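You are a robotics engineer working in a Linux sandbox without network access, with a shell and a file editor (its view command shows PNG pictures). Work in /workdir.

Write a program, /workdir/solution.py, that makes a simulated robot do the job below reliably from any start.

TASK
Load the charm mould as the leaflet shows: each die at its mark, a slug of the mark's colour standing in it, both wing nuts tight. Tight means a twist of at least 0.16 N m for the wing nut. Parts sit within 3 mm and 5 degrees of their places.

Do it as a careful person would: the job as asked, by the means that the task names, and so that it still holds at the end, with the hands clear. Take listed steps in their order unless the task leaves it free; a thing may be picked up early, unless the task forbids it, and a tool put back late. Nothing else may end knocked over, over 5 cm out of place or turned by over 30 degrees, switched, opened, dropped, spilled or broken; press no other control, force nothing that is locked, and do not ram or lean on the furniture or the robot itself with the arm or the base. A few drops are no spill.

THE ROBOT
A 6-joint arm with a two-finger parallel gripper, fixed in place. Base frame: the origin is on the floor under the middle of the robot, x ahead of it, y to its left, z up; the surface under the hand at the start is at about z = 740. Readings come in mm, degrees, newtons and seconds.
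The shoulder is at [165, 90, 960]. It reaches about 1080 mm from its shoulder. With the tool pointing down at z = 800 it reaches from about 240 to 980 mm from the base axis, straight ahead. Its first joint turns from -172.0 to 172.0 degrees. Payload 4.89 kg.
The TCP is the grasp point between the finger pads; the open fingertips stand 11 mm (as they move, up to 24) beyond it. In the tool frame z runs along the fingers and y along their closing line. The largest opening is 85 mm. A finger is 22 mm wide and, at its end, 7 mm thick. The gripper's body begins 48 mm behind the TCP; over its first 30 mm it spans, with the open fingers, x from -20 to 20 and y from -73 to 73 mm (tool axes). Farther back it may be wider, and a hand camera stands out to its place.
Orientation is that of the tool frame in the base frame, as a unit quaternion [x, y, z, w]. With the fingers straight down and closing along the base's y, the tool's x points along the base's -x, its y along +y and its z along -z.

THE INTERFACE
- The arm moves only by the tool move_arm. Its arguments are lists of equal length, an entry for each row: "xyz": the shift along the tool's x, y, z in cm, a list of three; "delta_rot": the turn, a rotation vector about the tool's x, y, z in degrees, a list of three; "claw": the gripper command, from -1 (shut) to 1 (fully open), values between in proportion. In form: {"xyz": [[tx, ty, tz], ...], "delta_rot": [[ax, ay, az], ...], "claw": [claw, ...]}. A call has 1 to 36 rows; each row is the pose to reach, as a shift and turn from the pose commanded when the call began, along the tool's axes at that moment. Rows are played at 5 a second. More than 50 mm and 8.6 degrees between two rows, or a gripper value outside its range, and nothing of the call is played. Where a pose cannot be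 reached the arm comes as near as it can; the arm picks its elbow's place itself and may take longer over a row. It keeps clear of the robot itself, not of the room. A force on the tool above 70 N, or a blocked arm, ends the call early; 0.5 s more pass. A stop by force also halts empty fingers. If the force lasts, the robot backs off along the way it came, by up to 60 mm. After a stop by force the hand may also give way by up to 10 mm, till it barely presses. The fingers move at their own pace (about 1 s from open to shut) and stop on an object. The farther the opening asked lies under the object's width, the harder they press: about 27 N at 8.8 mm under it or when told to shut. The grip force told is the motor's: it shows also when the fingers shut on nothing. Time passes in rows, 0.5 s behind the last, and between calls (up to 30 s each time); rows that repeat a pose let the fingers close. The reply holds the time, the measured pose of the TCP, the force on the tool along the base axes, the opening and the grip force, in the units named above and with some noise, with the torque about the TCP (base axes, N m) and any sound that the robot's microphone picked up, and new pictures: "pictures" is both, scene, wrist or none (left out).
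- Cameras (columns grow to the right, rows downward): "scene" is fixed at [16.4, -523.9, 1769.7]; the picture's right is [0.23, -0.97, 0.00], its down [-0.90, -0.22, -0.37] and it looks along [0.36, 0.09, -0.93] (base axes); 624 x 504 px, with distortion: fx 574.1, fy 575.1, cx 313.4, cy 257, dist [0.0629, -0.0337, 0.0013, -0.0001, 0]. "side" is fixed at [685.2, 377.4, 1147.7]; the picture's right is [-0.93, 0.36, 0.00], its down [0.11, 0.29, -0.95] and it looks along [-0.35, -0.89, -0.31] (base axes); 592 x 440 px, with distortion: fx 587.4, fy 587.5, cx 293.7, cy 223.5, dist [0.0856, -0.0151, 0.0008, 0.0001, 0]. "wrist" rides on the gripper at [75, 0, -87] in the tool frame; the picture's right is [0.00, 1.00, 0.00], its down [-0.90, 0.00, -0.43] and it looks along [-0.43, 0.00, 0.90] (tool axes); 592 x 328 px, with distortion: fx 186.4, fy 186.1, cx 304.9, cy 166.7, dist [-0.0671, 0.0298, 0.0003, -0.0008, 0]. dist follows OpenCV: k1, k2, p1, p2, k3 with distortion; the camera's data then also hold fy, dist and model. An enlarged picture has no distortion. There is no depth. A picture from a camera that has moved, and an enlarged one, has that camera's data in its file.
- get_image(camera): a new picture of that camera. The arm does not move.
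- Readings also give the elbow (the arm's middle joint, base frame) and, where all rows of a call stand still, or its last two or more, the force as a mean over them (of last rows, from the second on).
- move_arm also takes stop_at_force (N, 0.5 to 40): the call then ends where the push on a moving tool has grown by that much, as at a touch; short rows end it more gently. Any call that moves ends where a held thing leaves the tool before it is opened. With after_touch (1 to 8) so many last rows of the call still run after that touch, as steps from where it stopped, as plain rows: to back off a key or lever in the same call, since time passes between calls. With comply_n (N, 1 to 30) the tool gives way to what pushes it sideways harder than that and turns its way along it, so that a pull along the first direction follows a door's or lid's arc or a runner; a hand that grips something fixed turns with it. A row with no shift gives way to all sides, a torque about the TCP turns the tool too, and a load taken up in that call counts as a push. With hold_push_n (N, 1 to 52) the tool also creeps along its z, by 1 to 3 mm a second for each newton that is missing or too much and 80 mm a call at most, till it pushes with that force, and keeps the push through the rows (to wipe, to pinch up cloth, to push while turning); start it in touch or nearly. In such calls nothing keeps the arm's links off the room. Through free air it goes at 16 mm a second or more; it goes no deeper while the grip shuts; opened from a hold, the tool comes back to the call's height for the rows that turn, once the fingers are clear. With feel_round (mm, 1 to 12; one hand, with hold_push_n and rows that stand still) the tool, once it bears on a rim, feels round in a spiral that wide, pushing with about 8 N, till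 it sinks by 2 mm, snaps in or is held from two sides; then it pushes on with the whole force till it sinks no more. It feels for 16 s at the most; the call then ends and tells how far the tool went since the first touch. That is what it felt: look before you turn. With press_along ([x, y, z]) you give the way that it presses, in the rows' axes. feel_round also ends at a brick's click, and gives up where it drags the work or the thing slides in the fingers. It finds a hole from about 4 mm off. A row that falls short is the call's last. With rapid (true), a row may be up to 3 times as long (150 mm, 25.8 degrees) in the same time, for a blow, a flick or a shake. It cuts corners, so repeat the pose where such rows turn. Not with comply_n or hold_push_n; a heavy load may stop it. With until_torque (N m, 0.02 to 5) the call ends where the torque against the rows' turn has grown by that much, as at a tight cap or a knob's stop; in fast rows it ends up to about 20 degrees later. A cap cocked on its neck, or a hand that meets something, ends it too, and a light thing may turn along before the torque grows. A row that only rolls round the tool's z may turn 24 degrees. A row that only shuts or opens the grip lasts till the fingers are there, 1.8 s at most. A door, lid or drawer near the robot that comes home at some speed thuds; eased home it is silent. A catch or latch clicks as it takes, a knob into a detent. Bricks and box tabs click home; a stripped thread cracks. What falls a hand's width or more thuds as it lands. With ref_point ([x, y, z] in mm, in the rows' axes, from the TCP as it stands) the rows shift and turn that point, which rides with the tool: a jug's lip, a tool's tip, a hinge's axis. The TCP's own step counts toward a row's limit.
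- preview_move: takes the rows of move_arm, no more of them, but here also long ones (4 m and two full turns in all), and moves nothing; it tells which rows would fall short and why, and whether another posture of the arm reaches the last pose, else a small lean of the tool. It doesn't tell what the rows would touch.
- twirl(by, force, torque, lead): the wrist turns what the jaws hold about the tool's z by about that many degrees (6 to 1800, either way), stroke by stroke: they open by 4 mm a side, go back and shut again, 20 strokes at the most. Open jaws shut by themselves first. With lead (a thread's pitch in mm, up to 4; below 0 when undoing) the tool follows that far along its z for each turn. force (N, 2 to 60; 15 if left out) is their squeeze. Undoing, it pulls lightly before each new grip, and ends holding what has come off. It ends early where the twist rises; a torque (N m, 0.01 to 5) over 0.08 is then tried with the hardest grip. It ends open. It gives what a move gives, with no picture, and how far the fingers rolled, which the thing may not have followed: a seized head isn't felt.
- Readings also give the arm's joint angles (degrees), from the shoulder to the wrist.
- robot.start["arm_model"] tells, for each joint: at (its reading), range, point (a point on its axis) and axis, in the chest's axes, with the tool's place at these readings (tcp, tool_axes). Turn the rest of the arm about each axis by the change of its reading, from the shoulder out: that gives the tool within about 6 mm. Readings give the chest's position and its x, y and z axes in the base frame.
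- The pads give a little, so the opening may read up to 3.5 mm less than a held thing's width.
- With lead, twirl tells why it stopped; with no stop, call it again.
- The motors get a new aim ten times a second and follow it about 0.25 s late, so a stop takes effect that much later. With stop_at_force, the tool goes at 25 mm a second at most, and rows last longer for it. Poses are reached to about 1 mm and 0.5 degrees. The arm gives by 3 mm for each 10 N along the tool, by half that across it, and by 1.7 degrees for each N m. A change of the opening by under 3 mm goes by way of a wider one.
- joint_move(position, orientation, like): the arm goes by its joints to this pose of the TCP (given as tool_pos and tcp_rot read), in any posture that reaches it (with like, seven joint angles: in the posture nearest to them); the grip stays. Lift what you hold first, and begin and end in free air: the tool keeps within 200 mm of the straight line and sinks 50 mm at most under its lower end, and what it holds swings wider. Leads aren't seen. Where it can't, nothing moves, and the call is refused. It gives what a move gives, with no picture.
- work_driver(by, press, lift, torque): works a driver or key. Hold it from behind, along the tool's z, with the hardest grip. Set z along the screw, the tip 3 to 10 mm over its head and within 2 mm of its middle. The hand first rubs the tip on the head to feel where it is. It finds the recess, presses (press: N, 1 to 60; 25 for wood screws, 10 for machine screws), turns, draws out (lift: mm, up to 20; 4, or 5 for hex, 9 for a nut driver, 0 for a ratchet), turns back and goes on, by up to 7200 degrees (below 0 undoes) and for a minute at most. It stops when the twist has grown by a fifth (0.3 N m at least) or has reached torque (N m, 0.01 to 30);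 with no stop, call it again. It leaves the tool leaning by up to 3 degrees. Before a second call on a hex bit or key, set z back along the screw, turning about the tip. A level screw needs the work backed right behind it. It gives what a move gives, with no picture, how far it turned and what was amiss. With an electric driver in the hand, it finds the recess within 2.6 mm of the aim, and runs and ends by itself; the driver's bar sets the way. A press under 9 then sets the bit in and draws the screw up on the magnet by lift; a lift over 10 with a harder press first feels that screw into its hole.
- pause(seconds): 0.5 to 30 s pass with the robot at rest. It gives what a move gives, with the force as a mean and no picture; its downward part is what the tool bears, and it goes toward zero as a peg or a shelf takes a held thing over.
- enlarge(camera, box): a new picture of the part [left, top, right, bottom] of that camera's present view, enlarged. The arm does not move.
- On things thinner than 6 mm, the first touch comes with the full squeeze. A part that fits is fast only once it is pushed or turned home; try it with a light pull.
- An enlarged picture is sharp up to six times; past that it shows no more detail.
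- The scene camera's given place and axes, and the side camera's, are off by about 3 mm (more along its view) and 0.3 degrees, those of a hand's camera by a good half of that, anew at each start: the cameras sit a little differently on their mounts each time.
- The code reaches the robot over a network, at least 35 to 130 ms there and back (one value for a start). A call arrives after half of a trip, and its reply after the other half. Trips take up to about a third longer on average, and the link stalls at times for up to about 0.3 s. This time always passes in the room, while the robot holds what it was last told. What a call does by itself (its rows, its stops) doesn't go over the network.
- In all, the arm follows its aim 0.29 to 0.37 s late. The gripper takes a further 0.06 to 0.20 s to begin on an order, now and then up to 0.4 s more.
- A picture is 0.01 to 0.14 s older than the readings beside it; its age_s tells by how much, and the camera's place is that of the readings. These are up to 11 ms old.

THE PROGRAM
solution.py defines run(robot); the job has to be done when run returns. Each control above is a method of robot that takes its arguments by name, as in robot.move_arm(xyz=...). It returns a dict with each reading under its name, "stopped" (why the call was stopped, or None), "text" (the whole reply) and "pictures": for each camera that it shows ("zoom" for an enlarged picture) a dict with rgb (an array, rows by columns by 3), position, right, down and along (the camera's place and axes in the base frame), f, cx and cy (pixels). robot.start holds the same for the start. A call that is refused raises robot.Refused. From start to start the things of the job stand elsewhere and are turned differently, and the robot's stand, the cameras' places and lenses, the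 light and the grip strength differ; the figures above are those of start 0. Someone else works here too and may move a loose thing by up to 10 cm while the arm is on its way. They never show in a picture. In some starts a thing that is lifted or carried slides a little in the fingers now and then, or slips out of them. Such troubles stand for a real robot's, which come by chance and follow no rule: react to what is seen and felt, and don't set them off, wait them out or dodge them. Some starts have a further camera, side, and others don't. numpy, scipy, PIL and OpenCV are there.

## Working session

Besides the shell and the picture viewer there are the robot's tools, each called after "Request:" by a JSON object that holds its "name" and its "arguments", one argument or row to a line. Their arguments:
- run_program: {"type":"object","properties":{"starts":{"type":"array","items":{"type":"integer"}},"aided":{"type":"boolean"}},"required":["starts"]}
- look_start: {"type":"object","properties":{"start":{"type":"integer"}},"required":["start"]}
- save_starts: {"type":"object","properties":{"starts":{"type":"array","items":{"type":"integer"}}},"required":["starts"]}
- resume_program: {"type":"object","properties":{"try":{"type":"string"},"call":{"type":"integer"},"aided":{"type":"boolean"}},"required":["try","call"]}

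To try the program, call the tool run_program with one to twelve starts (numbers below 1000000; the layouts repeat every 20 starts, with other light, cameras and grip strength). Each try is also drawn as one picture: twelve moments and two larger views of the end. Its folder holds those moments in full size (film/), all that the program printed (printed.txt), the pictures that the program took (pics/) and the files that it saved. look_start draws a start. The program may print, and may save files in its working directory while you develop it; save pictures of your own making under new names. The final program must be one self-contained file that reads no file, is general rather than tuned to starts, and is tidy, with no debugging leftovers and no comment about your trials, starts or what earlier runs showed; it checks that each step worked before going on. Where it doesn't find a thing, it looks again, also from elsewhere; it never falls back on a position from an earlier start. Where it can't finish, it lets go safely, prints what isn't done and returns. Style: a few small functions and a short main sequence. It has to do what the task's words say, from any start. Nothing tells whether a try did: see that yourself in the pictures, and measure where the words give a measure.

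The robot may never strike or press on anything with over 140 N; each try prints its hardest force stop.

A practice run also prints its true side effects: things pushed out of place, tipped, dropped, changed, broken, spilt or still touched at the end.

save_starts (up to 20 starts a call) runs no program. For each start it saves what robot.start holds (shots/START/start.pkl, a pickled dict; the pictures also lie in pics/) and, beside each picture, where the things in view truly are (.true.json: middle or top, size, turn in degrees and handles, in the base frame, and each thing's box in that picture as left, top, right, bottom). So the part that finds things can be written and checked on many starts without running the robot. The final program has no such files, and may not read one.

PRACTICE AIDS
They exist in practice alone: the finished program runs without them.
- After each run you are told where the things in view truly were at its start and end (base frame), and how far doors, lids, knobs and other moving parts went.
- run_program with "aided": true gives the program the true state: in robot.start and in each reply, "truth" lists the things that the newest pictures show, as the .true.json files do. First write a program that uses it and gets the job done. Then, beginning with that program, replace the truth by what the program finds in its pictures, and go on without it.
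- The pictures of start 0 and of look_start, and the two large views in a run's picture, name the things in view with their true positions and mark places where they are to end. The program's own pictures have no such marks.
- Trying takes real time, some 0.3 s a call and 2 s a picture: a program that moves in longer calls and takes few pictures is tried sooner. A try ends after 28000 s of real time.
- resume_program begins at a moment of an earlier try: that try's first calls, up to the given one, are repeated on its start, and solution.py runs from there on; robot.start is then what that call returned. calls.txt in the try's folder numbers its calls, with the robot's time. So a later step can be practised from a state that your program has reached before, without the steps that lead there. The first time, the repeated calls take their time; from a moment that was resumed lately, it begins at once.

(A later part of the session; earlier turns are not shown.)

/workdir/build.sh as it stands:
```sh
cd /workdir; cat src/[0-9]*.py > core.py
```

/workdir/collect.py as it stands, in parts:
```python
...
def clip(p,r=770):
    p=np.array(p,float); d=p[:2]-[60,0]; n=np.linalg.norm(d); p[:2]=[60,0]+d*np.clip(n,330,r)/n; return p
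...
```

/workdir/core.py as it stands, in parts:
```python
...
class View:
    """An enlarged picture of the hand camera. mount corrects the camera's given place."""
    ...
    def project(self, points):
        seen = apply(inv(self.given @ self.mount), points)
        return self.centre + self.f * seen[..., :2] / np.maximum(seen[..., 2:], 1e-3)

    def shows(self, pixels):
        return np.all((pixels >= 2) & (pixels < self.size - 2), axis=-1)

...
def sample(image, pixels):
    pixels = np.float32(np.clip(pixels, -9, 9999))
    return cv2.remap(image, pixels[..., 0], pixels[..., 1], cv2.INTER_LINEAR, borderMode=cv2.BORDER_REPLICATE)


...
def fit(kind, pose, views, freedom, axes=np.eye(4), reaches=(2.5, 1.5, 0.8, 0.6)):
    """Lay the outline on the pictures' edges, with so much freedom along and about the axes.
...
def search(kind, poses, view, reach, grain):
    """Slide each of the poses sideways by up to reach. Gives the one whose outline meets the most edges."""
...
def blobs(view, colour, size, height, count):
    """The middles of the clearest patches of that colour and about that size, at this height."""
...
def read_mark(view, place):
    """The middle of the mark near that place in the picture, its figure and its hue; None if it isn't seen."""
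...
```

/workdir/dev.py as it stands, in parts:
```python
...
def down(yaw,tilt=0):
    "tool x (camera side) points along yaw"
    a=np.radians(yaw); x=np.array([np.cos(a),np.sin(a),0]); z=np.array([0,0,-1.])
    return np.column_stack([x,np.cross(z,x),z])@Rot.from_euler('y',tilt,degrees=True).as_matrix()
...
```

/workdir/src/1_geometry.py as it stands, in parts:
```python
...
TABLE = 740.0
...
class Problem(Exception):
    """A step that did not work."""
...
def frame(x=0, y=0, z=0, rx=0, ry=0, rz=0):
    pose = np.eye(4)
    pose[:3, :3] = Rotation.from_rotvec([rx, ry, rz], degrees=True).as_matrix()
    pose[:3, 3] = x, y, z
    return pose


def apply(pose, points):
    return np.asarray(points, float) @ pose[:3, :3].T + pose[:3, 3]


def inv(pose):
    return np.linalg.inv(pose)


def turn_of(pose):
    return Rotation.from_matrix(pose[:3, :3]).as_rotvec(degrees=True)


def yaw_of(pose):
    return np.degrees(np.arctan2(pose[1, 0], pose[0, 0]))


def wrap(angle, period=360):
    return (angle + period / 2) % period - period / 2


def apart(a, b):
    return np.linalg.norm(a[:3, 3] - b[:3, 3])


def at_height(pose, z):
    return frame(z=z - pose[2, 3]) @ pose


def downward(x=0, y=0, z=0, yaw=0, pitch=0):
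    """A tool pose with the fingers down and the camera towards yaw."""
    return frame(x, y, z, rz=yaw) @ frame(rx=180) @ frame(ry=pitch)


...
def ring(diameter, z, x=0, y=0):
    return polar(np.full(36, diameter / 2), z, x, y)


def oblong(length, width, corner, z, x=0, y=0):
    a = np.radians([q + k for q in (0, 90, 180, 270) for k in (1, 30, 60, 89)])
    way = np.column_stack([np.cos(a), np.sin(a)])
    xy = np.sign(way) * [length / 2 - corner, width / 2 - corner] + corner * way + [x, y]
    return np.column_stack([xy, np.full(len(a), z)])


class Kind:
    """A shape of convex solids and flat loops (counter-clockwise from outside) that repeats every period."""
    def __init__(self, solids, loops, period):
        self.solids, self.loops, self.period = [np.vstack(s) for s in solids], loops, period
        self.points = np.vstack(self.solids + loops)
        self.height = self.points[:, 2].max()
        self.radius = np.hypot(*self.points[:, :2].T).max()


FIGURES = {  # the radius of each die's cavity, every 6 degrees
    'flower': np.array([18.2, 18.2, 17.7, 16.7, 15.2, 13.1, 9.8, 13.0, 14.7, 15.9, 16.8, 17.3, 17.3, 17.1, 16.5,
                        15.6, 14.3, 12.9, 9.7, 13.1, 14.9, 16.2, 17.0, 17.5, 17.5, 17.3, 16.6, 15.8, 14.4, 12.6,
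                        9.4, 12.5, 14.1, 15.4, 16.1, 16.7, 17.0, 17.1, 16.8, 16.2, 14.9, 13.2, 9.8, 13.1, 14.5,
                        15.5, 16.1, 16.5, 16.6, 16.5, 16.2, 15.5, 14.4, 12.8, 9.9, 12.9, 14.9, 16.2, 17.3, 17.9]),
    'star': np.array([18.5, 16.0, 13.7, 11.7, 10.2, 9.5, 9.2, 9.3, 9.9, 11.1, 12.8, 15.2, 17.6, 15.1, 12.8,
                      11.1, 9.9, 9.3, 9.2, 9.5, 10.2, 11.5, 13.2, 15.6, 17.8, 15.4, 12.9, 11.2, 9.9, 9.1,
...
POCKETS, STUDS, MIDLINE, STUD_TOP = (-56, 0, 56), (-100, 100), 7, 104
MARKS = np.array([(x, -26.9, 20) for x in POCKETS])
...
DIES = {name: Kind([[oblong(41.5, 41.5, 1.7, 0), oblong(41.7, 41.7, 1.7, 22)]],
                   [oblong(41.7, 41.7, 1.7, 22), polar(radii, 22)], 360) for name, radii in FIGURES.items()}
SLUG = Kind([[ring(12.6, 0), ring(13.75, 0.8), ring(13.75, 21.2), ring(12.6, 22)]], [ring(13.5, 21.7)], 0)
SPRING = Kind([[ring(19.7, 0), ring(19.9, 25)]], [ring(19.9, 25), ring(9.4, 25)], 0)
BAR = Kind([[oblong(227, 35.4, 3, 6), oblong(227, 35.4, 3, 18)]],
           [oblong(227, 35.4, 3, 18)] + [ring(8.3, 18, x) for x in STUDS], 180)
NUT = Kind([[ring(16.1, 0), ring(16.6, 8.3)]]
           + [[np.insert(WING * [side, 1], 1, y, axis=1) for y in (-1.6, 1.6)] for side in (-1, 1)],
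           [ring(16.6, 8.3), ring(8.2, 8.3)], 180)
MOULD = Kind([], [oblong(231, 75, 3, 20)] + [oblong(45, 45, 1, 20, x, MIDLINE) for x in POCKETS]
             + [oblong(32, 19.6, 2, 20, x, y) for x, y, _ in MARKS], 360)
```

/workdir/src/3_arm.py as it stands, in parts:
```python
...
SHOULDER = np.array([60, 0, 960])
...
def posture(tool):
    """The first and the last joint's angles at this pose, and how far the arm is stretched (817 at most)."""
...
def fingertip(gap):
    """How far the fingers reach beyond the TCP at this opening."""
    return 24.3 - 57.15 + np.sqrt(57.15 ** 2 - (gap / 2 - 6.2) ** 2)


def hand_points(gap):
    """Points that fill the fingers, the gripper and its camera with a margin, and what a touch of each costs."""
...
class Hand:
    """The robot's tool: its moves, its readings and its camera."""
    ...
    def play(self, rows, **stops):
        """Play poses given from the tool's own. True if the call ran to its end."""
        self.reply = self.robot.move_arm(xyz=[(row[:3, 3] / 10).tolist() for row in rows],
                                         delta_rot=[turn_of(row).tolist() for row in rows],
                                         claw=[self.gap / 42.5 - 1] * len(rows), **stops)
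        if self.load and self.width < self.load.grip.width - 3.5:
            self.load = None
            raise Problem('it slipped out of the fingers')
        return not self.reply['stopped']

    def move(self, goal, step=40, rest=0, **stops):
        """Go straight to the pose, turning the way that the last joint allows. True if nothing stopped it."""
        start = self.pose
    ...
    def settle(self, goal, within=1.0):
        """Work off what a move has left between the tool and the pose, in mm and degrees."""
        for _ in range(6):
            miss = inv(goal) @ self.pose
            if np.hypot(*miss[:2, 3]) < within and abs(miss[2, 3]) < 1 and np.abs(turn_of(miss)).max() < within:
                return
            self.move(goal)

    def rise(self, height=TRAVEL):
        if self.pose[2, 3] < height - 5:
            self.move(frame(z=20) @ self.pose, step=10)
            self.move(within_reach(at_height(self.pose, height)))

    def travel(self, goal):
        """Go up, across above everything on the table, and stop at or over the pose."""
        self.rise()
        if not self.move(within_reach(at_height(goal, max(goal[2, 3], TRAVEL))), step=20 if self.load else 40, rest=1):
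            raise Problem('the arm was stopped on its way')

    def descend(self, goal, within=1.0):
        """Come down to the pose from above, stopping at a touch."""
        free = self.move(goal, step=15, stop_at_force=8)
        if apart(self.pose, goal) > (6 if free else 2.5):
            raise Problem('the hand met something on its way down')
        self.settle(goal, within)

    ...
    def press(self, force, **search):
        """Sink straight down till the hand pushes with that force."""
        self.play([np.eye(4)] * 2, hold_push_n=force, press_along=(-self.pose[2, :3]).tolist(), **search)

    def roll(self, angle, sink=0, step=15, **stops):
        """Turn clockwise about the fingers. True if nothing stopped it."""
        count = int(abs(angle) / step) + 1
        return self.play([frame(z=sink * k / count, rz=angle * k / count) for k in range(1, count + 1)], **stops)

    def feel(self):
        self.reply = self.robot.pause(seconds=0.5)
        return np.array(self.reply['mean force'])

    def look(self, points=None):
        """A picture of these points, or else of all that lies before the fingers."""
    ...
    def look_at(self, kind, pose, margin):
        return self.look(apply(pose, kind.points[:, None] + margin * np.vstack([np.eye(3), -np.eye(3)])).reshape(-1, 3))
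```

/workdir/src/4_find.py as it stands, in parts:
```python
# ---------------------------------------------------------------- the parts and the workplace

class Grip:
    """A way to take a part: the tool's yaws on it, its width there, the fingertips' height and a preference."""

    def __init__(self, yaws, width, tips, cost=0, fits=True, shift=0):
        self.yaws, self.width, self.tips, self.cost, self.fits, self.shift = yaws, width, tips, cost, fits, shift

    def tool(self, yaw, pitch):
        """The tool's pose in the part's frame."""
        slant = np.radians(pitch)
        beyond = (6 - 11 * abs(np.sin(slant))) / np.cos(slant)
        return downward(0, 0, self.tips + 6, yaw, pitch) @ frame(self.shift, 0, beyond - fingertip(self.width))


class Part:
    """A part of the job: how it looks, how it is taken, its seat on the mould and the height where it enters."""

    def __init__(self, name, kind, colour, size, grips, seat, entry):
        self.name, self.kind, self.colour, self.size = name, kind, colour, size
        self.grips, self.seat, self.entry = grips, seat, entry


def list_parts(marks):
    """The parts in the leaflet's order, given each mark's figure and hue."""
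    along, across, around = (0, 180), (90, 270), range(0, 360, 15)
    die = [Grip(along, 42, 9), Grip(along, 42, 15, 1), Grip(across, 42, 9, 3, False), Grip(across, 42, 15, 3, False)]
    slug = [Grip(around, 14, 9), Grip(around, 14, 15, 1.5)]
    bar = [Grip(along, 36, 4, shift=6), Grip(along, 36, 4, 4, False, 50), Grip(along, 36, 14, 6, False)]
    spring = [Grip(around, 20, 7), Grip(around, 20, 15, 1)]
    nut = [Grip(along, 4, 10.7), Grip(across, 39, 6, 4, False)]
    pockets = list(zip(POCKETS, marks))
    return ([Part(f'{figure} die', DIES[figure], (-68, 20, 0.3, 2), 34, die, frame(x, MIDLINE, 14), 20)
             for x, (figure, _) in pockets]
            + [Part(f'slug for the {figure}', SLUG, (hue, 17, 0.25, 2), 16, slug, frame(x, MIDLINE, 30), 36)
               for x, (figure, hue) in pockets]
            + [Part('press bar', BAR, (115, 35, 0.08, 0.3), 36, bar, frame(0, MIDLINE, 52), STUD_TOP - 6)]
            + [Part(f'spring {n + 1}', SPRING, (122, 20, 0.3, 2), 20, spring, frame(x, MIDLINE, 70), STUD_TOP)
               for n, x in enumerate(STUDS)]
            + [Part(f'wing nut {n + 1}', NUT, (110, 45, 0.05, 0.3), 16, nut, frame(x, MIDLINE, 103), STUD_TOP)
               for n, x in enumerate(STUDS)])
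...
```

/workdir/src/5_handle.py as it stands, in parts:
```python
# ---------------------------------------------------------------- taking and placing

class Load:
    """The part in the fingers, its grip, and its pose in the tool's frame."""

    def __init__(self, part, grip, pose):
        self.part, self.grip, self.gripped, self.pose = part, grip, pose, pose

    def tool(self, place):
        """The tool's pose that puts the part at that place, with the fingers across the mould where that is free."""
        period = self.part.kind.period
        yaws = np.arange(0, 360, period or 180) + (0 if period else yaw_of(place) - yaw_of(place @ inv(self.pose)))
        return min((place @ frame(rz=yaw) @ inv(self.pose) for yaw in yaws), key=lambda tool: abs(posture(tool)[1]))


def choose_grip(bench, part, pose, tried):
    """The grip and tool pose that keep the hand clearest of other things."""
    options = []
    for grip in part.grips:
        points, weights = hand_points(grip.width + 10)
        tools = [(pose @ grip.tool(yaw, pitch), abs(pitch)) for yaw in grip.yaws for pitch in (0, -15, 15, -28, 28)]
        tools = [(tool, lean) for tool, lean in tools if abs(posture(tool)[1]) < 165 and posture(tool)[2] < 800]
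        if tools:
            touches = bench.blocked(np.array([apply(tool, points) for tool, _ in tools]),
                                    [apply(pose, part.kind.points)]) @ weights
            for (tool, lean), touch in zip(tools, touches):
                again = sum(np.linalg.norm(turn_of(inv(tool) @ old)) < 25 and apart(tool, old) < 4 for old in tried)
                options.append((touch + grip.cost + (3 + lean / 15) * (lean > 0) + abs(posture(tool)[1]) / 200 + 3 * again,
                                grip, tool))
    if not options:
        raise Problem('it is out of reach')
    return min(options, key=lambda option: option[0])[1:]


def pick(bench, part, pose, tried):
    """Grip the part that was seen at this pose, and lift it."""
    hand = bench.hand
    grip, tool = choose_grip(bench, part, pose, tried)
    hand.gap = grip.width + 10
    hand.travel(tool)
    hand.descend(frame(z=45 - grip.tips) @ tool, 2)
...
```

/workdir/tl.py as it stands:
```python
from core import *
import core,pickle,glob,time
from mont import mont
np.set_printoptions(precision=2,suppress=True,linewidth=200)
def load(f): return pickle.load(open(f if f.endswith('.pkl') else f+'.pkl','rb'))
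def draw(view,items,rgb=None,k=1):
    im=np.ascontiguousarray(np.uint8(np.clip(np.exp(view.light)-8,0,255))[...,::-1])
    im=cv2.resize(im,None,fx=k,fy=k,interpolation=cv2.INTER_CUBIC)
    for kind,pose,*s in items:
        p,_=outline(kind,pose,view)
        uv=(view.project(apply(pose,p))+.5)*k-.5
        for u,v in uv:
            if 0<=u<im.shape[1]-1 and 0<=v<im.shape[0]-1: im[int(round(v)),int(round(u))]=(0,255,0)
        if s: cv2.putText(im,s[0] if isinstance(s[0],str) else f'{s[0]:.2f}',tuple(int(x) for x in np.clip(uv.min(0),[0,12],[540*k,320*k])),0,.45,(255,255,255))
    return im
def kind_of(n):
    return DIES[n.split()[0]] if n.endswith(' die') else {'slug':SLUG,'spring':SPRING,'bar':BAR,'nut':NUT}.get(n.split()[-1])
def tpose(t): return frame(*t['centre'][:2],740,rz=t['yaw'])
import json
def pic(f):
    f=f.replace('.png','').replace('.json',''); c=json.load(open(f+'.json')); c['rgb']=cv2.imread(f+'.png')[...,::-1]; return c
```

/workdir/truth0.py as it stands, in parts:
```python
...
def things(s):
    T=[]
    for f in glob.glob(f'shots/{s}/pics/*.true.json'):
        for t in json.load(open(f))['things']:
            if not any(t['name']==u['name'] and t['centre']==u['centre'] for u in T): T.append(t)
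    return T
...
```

View /workdir/v/a.png

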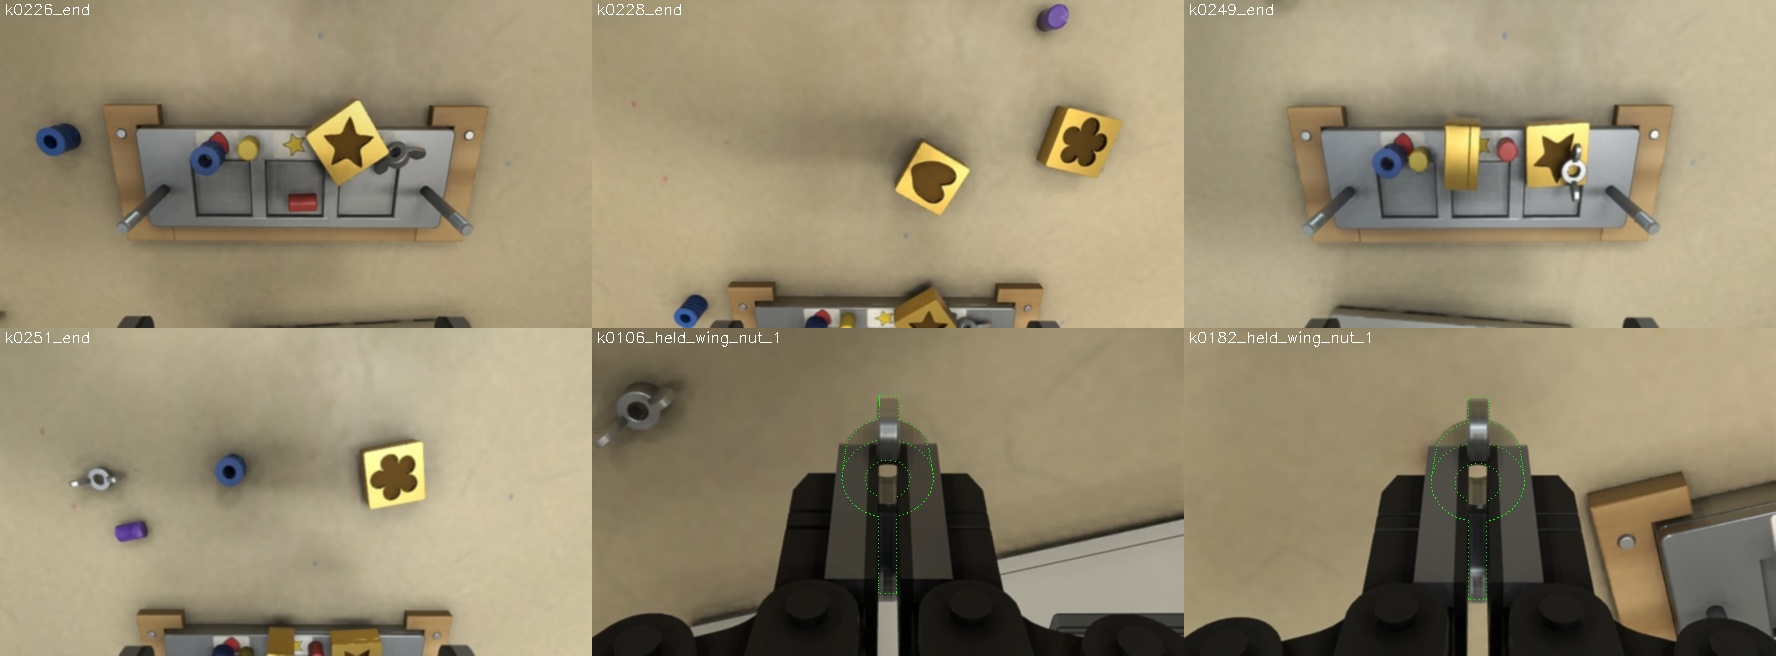

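```bash
cd /workdir && python3 - <<'E'
def sub(f,a,b):
    s=open(f).read(); assert s.count(a)==1,(f,a,s.count(a)); open(f,'w').write(s.replace(a,b))
G='src/1_geometry.py'; A='src/3_arm.py'; H='src/5_handle.py'; F='src/4_find.py'
sub(G,'''        self.radius = np.hypot(*self.points[:, :2].T).max()
''','''        self.radius = np.hypot(*self.points[:, :2].T).max()

    def toppled(self, period, turn):
        """The same shape after that turn, lying on its side with its foot towards x."""
        points = apply(turn, self.points)
        turn = frame(-(points[:, 0].min() + points[:, 0].max()) / 2, 0, -points[:, 2].min()) @ turn
        foot = self.loops[0][::-1] * [1, 1, 0]
        return Kind([[apply(turn, s)] for s in self.solids], [apply(turn, k) for k in self.loops + [foot]], period)
''')
sub(A,'''        self.reply = self.robot.move_arm(xyz=[(row[:3, 3] / 10).tolist() for row in rows],
                                         delta_rot=[turn_of(row).tolist() for row in rows],
                                         claw=[self.gap / 42.5 - 1] * len(rows), **stops)
        if self.load and self.width < self.load.grip.width - 3.5:
            self.load = None
            raise Problem('it slipped out of the fingers')
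''','''        try:
            self.reply = self.robot.move_arm(xyz=[(row[:3, 3] / 10).tolist() for row in rows],
                                             delta_rot=[turn_of(row).tolist() for row in rows],
                                             claw=[self.gap / 42.5 - 1] * len(rows), **stops)
        except self.robot.Refused as refusal:
            raise Problem(f'a move was refused: {refusal}') from refusal
        if self.load and self.width < 1.5:
            self.grip(self.load.grip.width + 10)
            raise Problem('it slipped out of the fingers')
''')
sub(A,'''        self.reply = self.robot.pause(seconds=0.5)
        return np.array(self.reply['mean force'])
''','''        """The force on the tool at rest, and the twist about the vertical."""
        self.reply = self.robot.pause(seconds=0.5)
        return np.array([*self.reply['mean force'], self.reply['wrist_torque'][2]])
''')
open(F,'w').write('''# ---------------------------------------------------------------- the parts and the workplace

class Grip:
    """A way to take a part: the tool's yaws on it, its width there and the fingertips' height.

    cost ranks the grips, fits tells if the part can go to its seat in it, and swing stands a lying part up.
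    """

    def __init__(self, yaws, width, tips, cost=0, fits=True, shift=0, swing=0):
        self.yaws, self.width, self.tips, self.cost = yaws, width, tips, cost
        self.fits, self.shift, self.swing = fits, shift, swing
        self.pitches = (40,) if swing else (0, -15, 15, -28, 28)

    def tool(self, yaw, pitch):
        """The tool's pose in the part's frame."""
        slant = np.radians(pitch)
        beyond = (6 - 11 * abs(np.sin(slant))) / np.cos(slant)
        return (downward(0, 0, self.tips + 6, yaw) @ frame(self.shift, ry=pitch)
                @ frame(z=beyond - fingertip(self.width)))


ALONG, ACROSS, AROUND = (0, 180), (90, 270), range(0, 360, 15)
FALLEN_SLUG, FALLEN_SPRING = (kind.toppled(180, frame(ry=-90)) for kind in (SLUG, SPRING))
FALLEN_NUT = NUT.toppled(360, frame(ry=-90) @ frame(rz=90))
GRIPS = {
    **{die: [Grip(ALONG, 42, 9), Grip(ALONG, 42, 15, 1), Grip(ACROSS, 42, 9, 3, False), Grip(ACROSS, 42, 15, 3, False)]
       for die in DIES.values()},
    SLUG: [Grip(AROUND, 14, 9), Grip(AROUND, 14, 15, 1.5)],
    BAR: [Grip(ALONG, 36, 4, shift=6), Grip(ALONG, 36, 4, 4, False, 50), Grip(ALONG, 36, 14, 6, False)],
    SPRING: [Grip(AROUND, 20, 7), Grip(AROUND, 20, 15, 1)],
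    NUT: [Grip(ALONG, 4, 10.7), Grip(ACROSS, 39, 6, 4, False)],
    FALLEN_SLUG: [Grip(ALONG, 14, 2, 0, False, 3, -75), Grip(ALONG, 14, 2, 9, False)],
    FALLEN_SPRING: [Grip(ALONG, 20, 2, 0, False, 3, -75), Grip(ALONG, 20, 2, 9, False)],
    FALLEN_NUT: [Grip((0,), 39, 2, 0, False, 5, -75), Grip(ALONG, 39, 2, 9, False)],
}


class Part:
    """A part of the job: its shapes, upright first, its colour and size, its seat and the height where it enters."""

    def __init__(self, name, kinds, colour, size, seat, entry):
        self.name, self.kinds, self.kind, self.colour, self.size = name, kinds, kinds[0], colour, size
        self.seat, self.entry, self.seated, self.attempts, self.tried = seat, entry, False, 0, []


def list_parts(marks):
    """The parts in the leaflet's order, given each mark's figure and hue."""
    pockets, studs = list(zip(POCKETS, marks)), list(zip(STUDS, ('left', 'right')))
    return ([Part(f'{figure} die', [DIES[figure]], (-68, 20, 0.3, 2), 34, frame(x, MIDLINE, 14), 20)
             for x, (figure, _) in pockets]
            + [Part(f'slug for the {figure}', [SLUG, FALLEN_SLUG], (hue, 17, 0.25, 2), 16, frame(x, MIDLINE, 30), 36)
               for x, (figure, hue) in pockets]
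            + [Part('press bar', [BAR], (115, 35, 0.08, 0.3), 36, frame(0, MIDLINE, 52), STUD_TOP - 6)]
            + [Part(f'{side} spring', [SPRING, FALLEN_SPRING], (122, 20, 0.3, 2), 20, frame(x, MIDLINE, 70), STUD_TOP)
               for x, side in studs]
            + [Part(f'{side} wing nut', [NUT, FALLEN_NUT], (110, 45, 0.05, 0.3), 16, frame(x, MIDLINE, 103, rz=-5), 104)
               for x, side in studs])


class Bench:
    """What is known of the workplace: the mould's pose, the parts, and the overviews so far."""

    def __init__(self, hand):
        self.hand, self.mould, self.parts, self.views = hand, None, [], []
        self.stations = [(-150, 110), (-150, -90), (230, -90), (230, 110)]

    def overview(self, tool):
        self.hand.travel(tool)
        self.views.append(self.hand.look())
        return self.views[-1]

    def boxes(self):
        """The boxes, in the mould's frame, that it fills with its holder, its studs and the parts on it."""
        seated = [apply(part.seat, part.kind.points) for part in self.parts if part.seated]
        return np.array([[(-116, -38, 0), (116, 38, 20)], [(-141, 0, 0), (141, 54, 12)],
                         [(-141, -54, 0), (-95, 54, 12)], [(95, -54, 0), (141, 54, 12)]]
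                        + [[(x - 5, MIDLINE - 5, 0), (x + 5, MIDLINE + 5, STUD_TOP)] for x in STUDS]
                        + [[points.min(axis=0), points.max(axis=0)] for points in seated])

    def in_mould(self, points):
        local = apply(inv(self.mould), points)
        return np.any([np.all((local > low - 2) & (local < high + 2), axis=-1) for low, high in self.boxes()], axis=0)

    def places(self, view, spot):
        """Where a part that the view shows at this spot may rest: on the bare table, or on top of one of the boxes."""
        around = view.project(spot + np.vstack([ring(d, TABLE - spot[2]) for d in (70, 100)]))
        bare = np.mean(sample(view.busy(), around[None])) < 0.75
        for low, high in [*self.boxes()] + [np.array([(-999, -999, 0), (999, 999, 0)])] * int(bare):
            point = spot + (view.eye - spot) * high[2] / (view.eye - spot)[2]
            if np.all(np.abs(apply(inv(self.mould), point) - (low + high) / 2)[:2] < (high - low)[:2] / 2 + 2):
                if not self.in_mould(point):
                    yield frame(*point[:2], TABLE + high[2])

    def blocked(self, points, known=()):
        """From 0 to 1, how surely each point lies in something: no overview has seen bare table through it."""
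        corners = [apply(self.mould, list(itertools.product(*box.T))) for box in self.boxes()]
        doubt, cleared = np.full(points.shape[:-1], 0.2), np.zeros(points.shape[:-1], bool)
        for view in self.views:
            busy, mine = view.busy(), np.zeros(view.light.shape[:2], np.uint8)
            for solid in [*corners, *known]:
                cv2.fillConvexPoly(mine, cv2.convexHull(np.int32(np.clip(view.project(solid), -9999, 9999))), 1)
            pixels = view.project(points)
            state = sample(busy * (1 - 0.5 * cv2.dilate(mine, np.ones((7, 7)))), pixels)
            shown = view.shows(pixels)
            cleared |= shown & (state < 0.25)
            doubt = np.where(shown & (state > 0.75), 1, np.where(shown & ((state < 0.25) | (doubt < 1)), 0, doubt))
        solid = self.in_mould(points) | (points[..., 2] < TABLE)
        return np.where(solid, 2, doubt * np.where(cleared, 0.03, 1))


# ---------------------------------------------------------------- finding things

def align(mould, views, mount_freedom=(0,) * 6):
    """The mould's pose, and the camera's mount, that bring the marks to where the views show them."""
    seen = [(view, mark, read_mark(view, mould @ frame(*mark))) for view in views for mark in MARKS]
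    seen = [(view, mark, reading[0]) for view, mark, reading in seen if reading]
    if len(seen) < 2 * len(views):
        return mould
    mount = views[0].mount

    def moved(x):
        for view in views:
            view.mount = mount @ frame(*x[4:] * mount_freedom)
        return mould @ frame(5 * x[0], 5 * x[1], x[2] * any(mount_freedom), rz=2 * x[3])

    def misfit(x):
        pose = moved(x)
        return np.r_[x, np.ravel([(view.project(apply(pose, mark)) - pixel) * view.grain(pose) / 0.1
                                  for view, mark, pixel in seen])]

    return moved(least_squares(misfit, np.zeros(10), loss='soft_l1', f_scale=2).x)


def find_mould(bench):
    """Look from above where the scene camera points, then around that place, till the mould is seen."""
    scene = bench.hand.robot.start['pictures']['scene']
    aim = np.array(scene['position']) + np.array(scene['along']) * (TABLE - scene['position'][2]) / scene['along'][2]
    bench.hand.rise(TABLE + 310)
    for turn in (0, -20, 20, -40, 40, -60, 60):
        spot = apply(frame(rz=turn), aim)
        view = bench.overview(downward(*spot[:2], TABLE + 310, np.degrees(np.arctan2(spot[1], spot[0])) + 180))
        guess = search(MOULD, [frame(*spot, rz=yaw) for yaw in range(0, 360, 4)], view, 260, 2.5)
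        mould, score = fit(MOULD, guess, [view], [5, 5, 0, 0, 0, 3], reaches=(5, 3, 2, 1))
        if score > 0.45 and sum(bool(read_mark(view, mould @ frame(*mark))) for mark in MARKS) >= 2:
            return mould
    raise Problem('the mould was not found')


def calibrate(bench):
    """View the marks from several sides to learn how the camera sits. Gives each mark's figure and hue."""
    hand, views = bench.hand, []
    for yaw, pitch, height in [(-90, 0, 150), (-90, 25, 170), (0, 0, 200), (0, 0, 80), (180, 0, 80)]:
        tool = bench.mould @ downward(*MARKS[1], yaw, pitch) @ frame(z=-height)
        hand.travel(tool)
        hand.move(tool, rest=2)
        views.append(hand.look(apply(bench.mould, oblong(150, 40, 1, 20, *MARKS[1, :2]))))
    for _ in range(2):
        bench.mould = align(bench.mould, views, (2, 2, 2.5, 0.2, 0.2, 0.2))
    for thing in [hand, *bench.views]:
        thing.mount = views[0].mount
    for view in views:
        readings = [read_mark(view, bench.mould @ frame(*mark)) for mark in MARKS]
        if all(readings) and {figure for _, figure, _ in readings} == set(FIGURES):
            return [reading[1:] for reading in readings]
    raise Problem('the marks cannot be read')


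def locate(kind, guess, view, reach):
    """A score from 0 to 1 for there being such a thing near the guess, its kind, and its pose."""
    yaws = np.arange(0, kind.period or 1, np.clip(200 / kind.radius, 2.5, 10))
    grain = max(view.grain(guess), kind.radius / 50, 0.5)
    pose = search(kind, [guess @ frame(rz=yaw) for yaw in yaws], view, reach, grain)
    pose, score = fit(kind, pose, [view], [3, 3, 0, 0, 0, 5 * bool(kind.period)])
    if kind in DIES.values():
        score = min(score, fit(Kind([], kind.loops[1:], 360), pose, [view], [0.2, 0.2, 0, 0, 0, 0], reaches=[1])[1])
    return score, kind, pose


def look_closely(hand, part, guess):
    """The part's kind, upright or fallen, and its pose, from an enlarged picture; None if it isn't there."""
    view = hand.look_at(part.kind, guess, 12)
    score, kind, pose = max((locate(kind, guess, view, 12) for kind in part.kinds), key=lambda found: found[0])
    return (kind, pose) if score > (0.55 if part.kind in (NUT, BAR) else 0.66) else None


def find(bench, part):
    """Go from one overview to the next till the part is seen and a close look bears that out."""
    for spread, yaw in [(1, -90), (0.5, -30), (1.4, -150)]:
        for x, y in list(bench.stations):
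            view = bench.overview(bench.mould @ downward(x * spread, min(y * spread, 110), 290, yaw))
            spots = [*blobs(view, part.colour, part.size, TABLE + 0.6 * part.kind.height, 8)]
            if part.kind is NUT and spread < 1:  # steel does not stand out on the mould by its colour
                spots += [apply(bench.mould, (u, v, 12)) for u in range(-140, 141, 20) for v in range(-50, 51, 20)]
            guesses = [locate(kind, place, view, max(10, kind.radius - 15))
                       for spot in spots for place in bench.places(view, spot) for kind in part.kinds]
            guesses = [(score, guess) for score, _, guess in guesses
                       if score > 0.5 and not bench.in_mould(apply(guess, [0, 0, 10]))]
            for _, guess in sorted(guesses, key=lambda g: -g[0])[:3]:
                if found := look_closely(bench.hand, part, guess):
                    bench.stations.sort(key=lambda station: station != (x, y))
                    return found
    return None


def inspect(bench, parts):
    """Look at the mould, note where it now lies, and see which of these parts are in their seats."""
    hand = bench.hand
    hand.travel(bench.mould @ downward(0, 0, 185, -90))
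    view = hand.look(apply(bench.mould, np.vstack([oblong(230, 80, 1, 20), oblong(230, 30, 1, 95, 0, MIDLINE)])))
    bench.mould = align(bench.mould, [view])
    for part in parts:
        seat = bench.mould @ part.seat
        pose, score = fit(part.kind, seat, [view], [1.5, 1.5, 0, 0, 0, bool(part.kind.period)])
        part.seated = score > 0.5 and apart(pose, seat) < (2 if part.kind is SLUG else 2.5)


''')
open(H,'w').write('''# ---------------------------------------------------------------- taking and placing

class Load:
    """What is in the fingers: its kind, the grip, the tool's pitch on it, and its pose in the tool's frame."""

    def __init__(self, kind, grip, pitch, pose):
        self.kind, self.grip, self.pitch, self.gripped, self.pose = kind, grip, pitch, pose, pose

    def tool(self, place):
        """The tool's pose that puts the part at that place, with the fingers across the mould where that is free."""
        period = self.kind.period
        yaws = np.arange(0, 360, period or 180) + (0 if period else yaw_of(place) - yaw_of(place @ inv(self.pose)))
        return min((place @ frame(rz=yaw) @ inv(self.pose) for yaw in yaws), key=lambda tool: abs(posture(tool)[1]))


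def choose_grip(bench, kind, pose, tried):
    """The grip, pitch and tool pose that keep the hand clearest of other things."""
    options = []
    for grip in GRIPS[kind]:
        points, weights = hand_points(grip.width + 10)
        tools = [(pose @ grip.tool(yaw, pitch), pitch) for yaw in grip.yaws for pitch in grip.pitches]
        tools = [(tool, pitch) for tool, pitch in tools if abs(posture(tool)[1]) < 165 and posture(tool)[2] < 800]
        if tools:
            touches = bench.blocked(np.array([apply(tool, points) for tool, _ in tools]), [apply(pose, kind.points)])
            for (tool, pitch), touch in zip(tools, touches @ weights):
                again = sum(np.linalg.norm(turn_of(inv(tool) @ old)) < 25 and apart(tool, old) < 4 for old in tried)
                strain = (3 + abs(pitch) / 15) * bool(pitch) + abs(posture(tool)[1]) / 200
                options.append((touch + grip.cost + strain + 3 * again, grip, pitch, tool))
    if not options:
        raise Problem('it is out of reach')
    return min(options, key=lambda option: option[0])[1:]


def take(bench, part, kind, pose):
    """Shut the fingers on the part that was seen at this pose, after a last look from just above it."""
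    hand = bench.hand
    grip, pitch, tool = choose_grip(bench, kind, pose, part.tried)
    hand.gap = grip.width + 10
    hand.travel(tool)
    part.tried.append(tool)
    hand.descend(frame(z=45 - grip.tips) @ tool, 2)
    seen, now = look_closely(hand, part, pose) or (None, None)
    if seen is not kind or apart(now, pose) > 7:
        raise Problem('it has been moved')
    now = now @ frame(rz=wrap(yaw_of(now) - yaw_of(pose), kind.period or 1) - yaw_of(now) + yaw_of(pose))
    tool = now @ inv(pose) @ tool
    hand.settle(frame(z=kind.height + 4 - grip.tips) @ tool)
    hand.descend(tool)
    hand.grip(0)
    if abs(hand.width - grip.width + 0.7) > 2.5:
        hand.grip(grip.width + 10)
        raise Problem('the fingers did not shut on it')
    held = inv(hand.pose) @ now
    held[1, 3] -= apply(held, [0, 0, kind.height / 2])[1]
    hand.load = Load(kind, grip, pitch, held)
    part.tried.pop()


def measure(hand):
    """See how far the part has slid down in the fingers."""
    kind, pose = hand.load.kind, hand.pose @ hand.load.gripped
    view, freedom = hand.look_at(kind, pose, 12), [0.25, 0.25, 1, 0, 0, 0.3 * bool(kind.period)]
    fits = [fit(kind, frame(z=-slide) @ pose, [view], freedom, reaches=(1.2, 0.8, 0.6)) for slide in range(-2, 9, 2)]
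    hand.load.pose = inv(hand.pose) @ max(fits, key=lambda f: f[1] + 0.05 * (apart(f[0], pose) < 1.2))[0]


def set_down(bench):
    """Put the held part on a free piece of table, where it can be gripped afresh."""
    hand, load = bench.hand, bench.hand.load
    bench.overview(bench.mould @ downward(0, -60, 250, -90))
    spots = [bench.mould @ frame(x, y) for x in range(-200, 201, 25) for y in (-115, -140, -165)]
    spots = [spot for spot in spots if 350 < np.linalg.norm(spot[:2, 3] - SHOULDER[:2]) < 800]
    room = np.linspace(-1, 1, 41)[:, None, None] * [load.kind.radius + 45, 0, 0] + [(0, y, 5) for y in range(-55, 56, 5)]
    crowding = bench.blocked(np.array([apply(spot, room.reshape(-1, 3)) for spot in spots])).sum(axis=1)
    spot = spots[np.argmin(crowding + [apart(spot, bench.mould) / 100 for spot in spots])]
    tool = min((spot @ downward(yaw=yaw, pitch=load.pitch + load.grip.swing) for yaw in ALONG),
               key=lambda tool: abs(posture(tool)[1]))
    points = apply(tool @ load.pose, load.kind.points)
    tool = frame(*spot[:3, 3] - [*points.mean(axis=0)[:2], points[:, 2].min()]) @ tool
    hand.travel(tool)
    hand.descend(frame(z=16) @ tool, 3)
    hand.move(frame(z=-8) @ tool, step=2, stop_at_force=3)
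    hand.press(2)
    hand.grip(load.grip.width + 10)


def insert(bench, part):
    """Bring the held part over its seat and let it down. True if it rests there."""
    hand, load = bench.hand, bench.hand.load
    seat, depth = bench.mould @ part.seat, part.entry - part.seat[2, 3]
    hand.travel(load.tool(seat))
    hand.descend(frame(z=depth + 16) @ load.tool(seat), 2)
    measure(hand)
    hand.descend(frame(z=depth + (7 if part.kind is NUT else 4)) @ load.tool(seat), 0.5)
    for left in range(4, -1, -1):
        hand.move(at_height(hand.pose, load.tool(seat)[2, 3] + 1), step=3, stop_at_force=6)
        hand.press(4)
        if part.kind is NUT:
            return start_thread(hand)
        if abs((hand.pose @ load.pose - seat)[2, 3]) > 2.5:
            measure(hand)
        *aside, above = (hand.pose @ load.pose - seat)[:3, 3]
        if above < 2.5 and (part.kind is not SLUG or np.hypot(*aside) < 0.8 or not left):
            return True
        if above < 2.5:
            hand.move(frame(z=2) @ hand.pose)
            hand.settle(frame(z=2) @ load.tool(seat), 0.5)
        elif abs(above - depth) < 3:
            hand.press(8, feel_round=3)
        else:
            hand.move(frame(*0.15 * hand.feel()[:2], 1) @ hand.pose)
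    return False


# ---------------------------------------------------------------- the wing nuts

PITCH, SNUG, TIGHT = 1.25, 0.1, 0.28


def is_threaded(hand):
    """Pull lightly on the nut. True if the stud holds it."""
    height = hand.pose[2, 3]
    for _ in range(8):
        hand.move(frame(z=1.5) @ hand.pose)
        if hand.feel()[2] < -4:
            return True
        if hand.pose[2, 3] > height + 5:
            break
    return False


def start_thread(hand):
    """Turn the nut that rests on its stud. True if the thread has taken it."""
    hand.roll(90, step=8, hold_push_n=3)
    return is_threaded(hand)


def take_wings(bench, nut):
    """Shut the fingers flat on the wings of the nut, with the wrist wound back."""
    hand = bench.hand
    tool = min((nut @ Grip(ALONG, 4, 11.5).tool(yaw, 0) for yaw in ALONG), key=lambda t: abs(posture(t)[1] + 75))
    if apart(hand.pose, tool) > 20:
        hand.gap = 50
        hand.travel(tool)
        hand.descend(frame(z=15) @ tool, 2)
    hand.move(tool)
    hand.settle(tool)
    hand.grip(0)
    if not 1.5 < hand.width < 6.5:
        hand.grip(50)
        raise Problem('the fingers did not shut on its wings')


def wring(hand, twist):
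    """Turn on in small steps. True once the wrist feels that twist, False if the nut runs free."""
    for step in range(25):
        felt = np.mean([hand.feel()[3] for _ in range(3)])
        if felt > twist or (step > 3 and felt < 0.05):
            return felt > twist
        hand.roll(np.clip((TIGHT - felt) * 40, 1.5, 8))
    return False


def screw(bench, part, twist):
    """Spin the nut down in half turns till it bears, and on to that twist."""
    hand = bench.hand
    for _ in range(18):
        take_wings(bench, bench.mould @ part.seat)
        before = posture(hand.pose)[1]
        bears = part.seated or not hand.roll(100 - before, PITCH * (100 - before) / 360, step=8, until_torque=0.1)
        done = bears and wring(hand, twist)
        turned = posture(hand.pose)[1] - before
        part.seat = frame(z=-PITCH * turned / 360) @ part.seat @ frame(rz=-turned)
        hand.grip(50)
        if done:
            return
    raise Problem(f'the {part.name} does not get tight')


# ---------------------------------------------------------------- the job

def install(bench, part, kind, pose):
    """Take the part from where it was seen to its seat, or else to a place where it can be gripped better."""
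    hand, raised = bench.hand, pose[2, 3] - TABLE
    take(bench, part, kind, pose)
    if not (kind is NUT and raised > 90 and is_threaded(hand)):
        if not hand.load.grip.fits or hand.load.pitch or raised > 5:
            return set_down(bench)
        if not any(insert(bench, part) for _ in range(3)):
            raise Problem('it does not go home')
    hand.grip(50 if kind is NUT else hand.load.grip.width + 8)
    if kind is NUT:
        part.seat = frame(*part.seat[:3, 3], rz=yaw_of(inv(bench.mould) @ hand.pose))
        screw(bench, part, SNUG)
        part.seated = True


def load_mould(bench):
    """Fit the first part that is not in its seat, till all are. Slugs are checked anew till the bar covers them."""
    while part := next((part for part in bench.parts if not part.seated), None):
        part.attempts += 1
        found = find(bench, part) if part.attempts <= 10 else None
        if not found:
            raise Problem(f'the {part.name} was not found, or could not be fitted')
        try:
            install(bench, part, *found)
        except Problem as problem:
            print(f'{part.name}: {problem}')
            let_go(bench)
        inspect(bench, [part] * (part.kind is not NUT))
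        if not any(other.seated for other in bench.parts if other.kind is BAR):
            ...


def let_go(bench):
    """Put down what is still in the fingers."""
    for _ in range(3):
        try:
            if bench.hand.load:
                set_down(bench)
        except Problem as problem:
            print(f'While putting a part down: {problem}')


def run(robot):
    bench = Bench(Hand(robot))
    try:
        bench.mould = find_mould(bench)
        bench.parts = list_parts(calibrate(bench))
        for x, y in bench.stations[:0:-1]:
            bench.overview(bench.mould @ downward(x, y, 290, -90))
        load_mould(bench)
        for nut in bench.parts[-2:]:
            screw(bench, nut, TIGHT)
        print('The mould is loaded.')
    except Problem as problem:
        print(f'Not done: {problem}. Not fitted:', ', '.join(part.name for part in bench.parts if not part.seated))
    bench.hand.rise(TABLE + 250)
''')
sub(H,'''        inspect(bench, [part] * (part.kind is not NUT))
        if not any(other.seated for other in bench.parts if other.kind is BAR):
            ...
''','''        slugs = [other for other in bench.parts if other.kind is SLUG and other.seated and part.kind is SLUG]
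        inspect(bench, slugs + [part] * (part.kind is not NUT))
''')
E
sh build.sh; cat > t22.py <<'E'
"posture margins on saved close-ups"
from tl import *
import collections
res=collections.defaultdict(list)
for f in sorted(glob.glob('runs/01[456]_start*/k*close*.pkl')):
    n=f.split('/')[-1]; ks=[SLUG,FALLEN_SLUG] if 'slug' in n else [SPRING,FALLEN_SPRING] if 'spring' in n else [NUT,FALLEN_NUT] if 'nut' in n else None
    if not ks: continue
    D=load(f); g=frame(*D['pose'][:2,3],740); v=View(D['pic'],D['mount'])
    nm='slug' if 'slug' in n else 'spring' if 'spring' in n else 'nut'
    T=[t for t in D['truth'] if nm in t['name'] and np.linalg.norm(t['centre'][:2]-g[:2,3])<5]
    s=[locate(k,g,v,12)[0] for k in ks]
    res[nm,bool(T)].append(s)
for k,r in res.items():
    r=np.array(r); print(k,len(r),'up',np.percentile(r[:,0],[0,50,100]),'fallen',np.percentile(r[:,1],[0,50,100]),'margin',np.sort(r[:,0]-r[:,1])[:4])
E
python3 t22.py
```

```text
('slug', True) 63 up [0.69 0.85 0.91] fallen [0.25 0.53 0.64] margin [0.08 0.1  0.15 0.18]
('slug', False) 8 up [0.23 0.38 0.47] fallen [0.28 0.45 0.67] margin [-0.23 -0.2  -0.17 -0.14]
('spring', True) 49 up [0.76 0.9  0.94] fallen [0.24 0.45 0.59] margin [0.19 0.27 0.35 0.36]
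('nut', True) 51 up [0.48 0.69 0.88] fallen [0.25 0.36 0.49] margin [0.13 0.17 0.17 0.2 ]
('spring', False) 1 up [0.2 0.2 0.2] fallen [0.43 0.43 0.43] margin [-0.23]
('nut', False) 7 up [0.24 0.37 0.51] fallen [0.32 0.48 0.55] margin [-0.19 -0.17 -0.09 -0.08]
```

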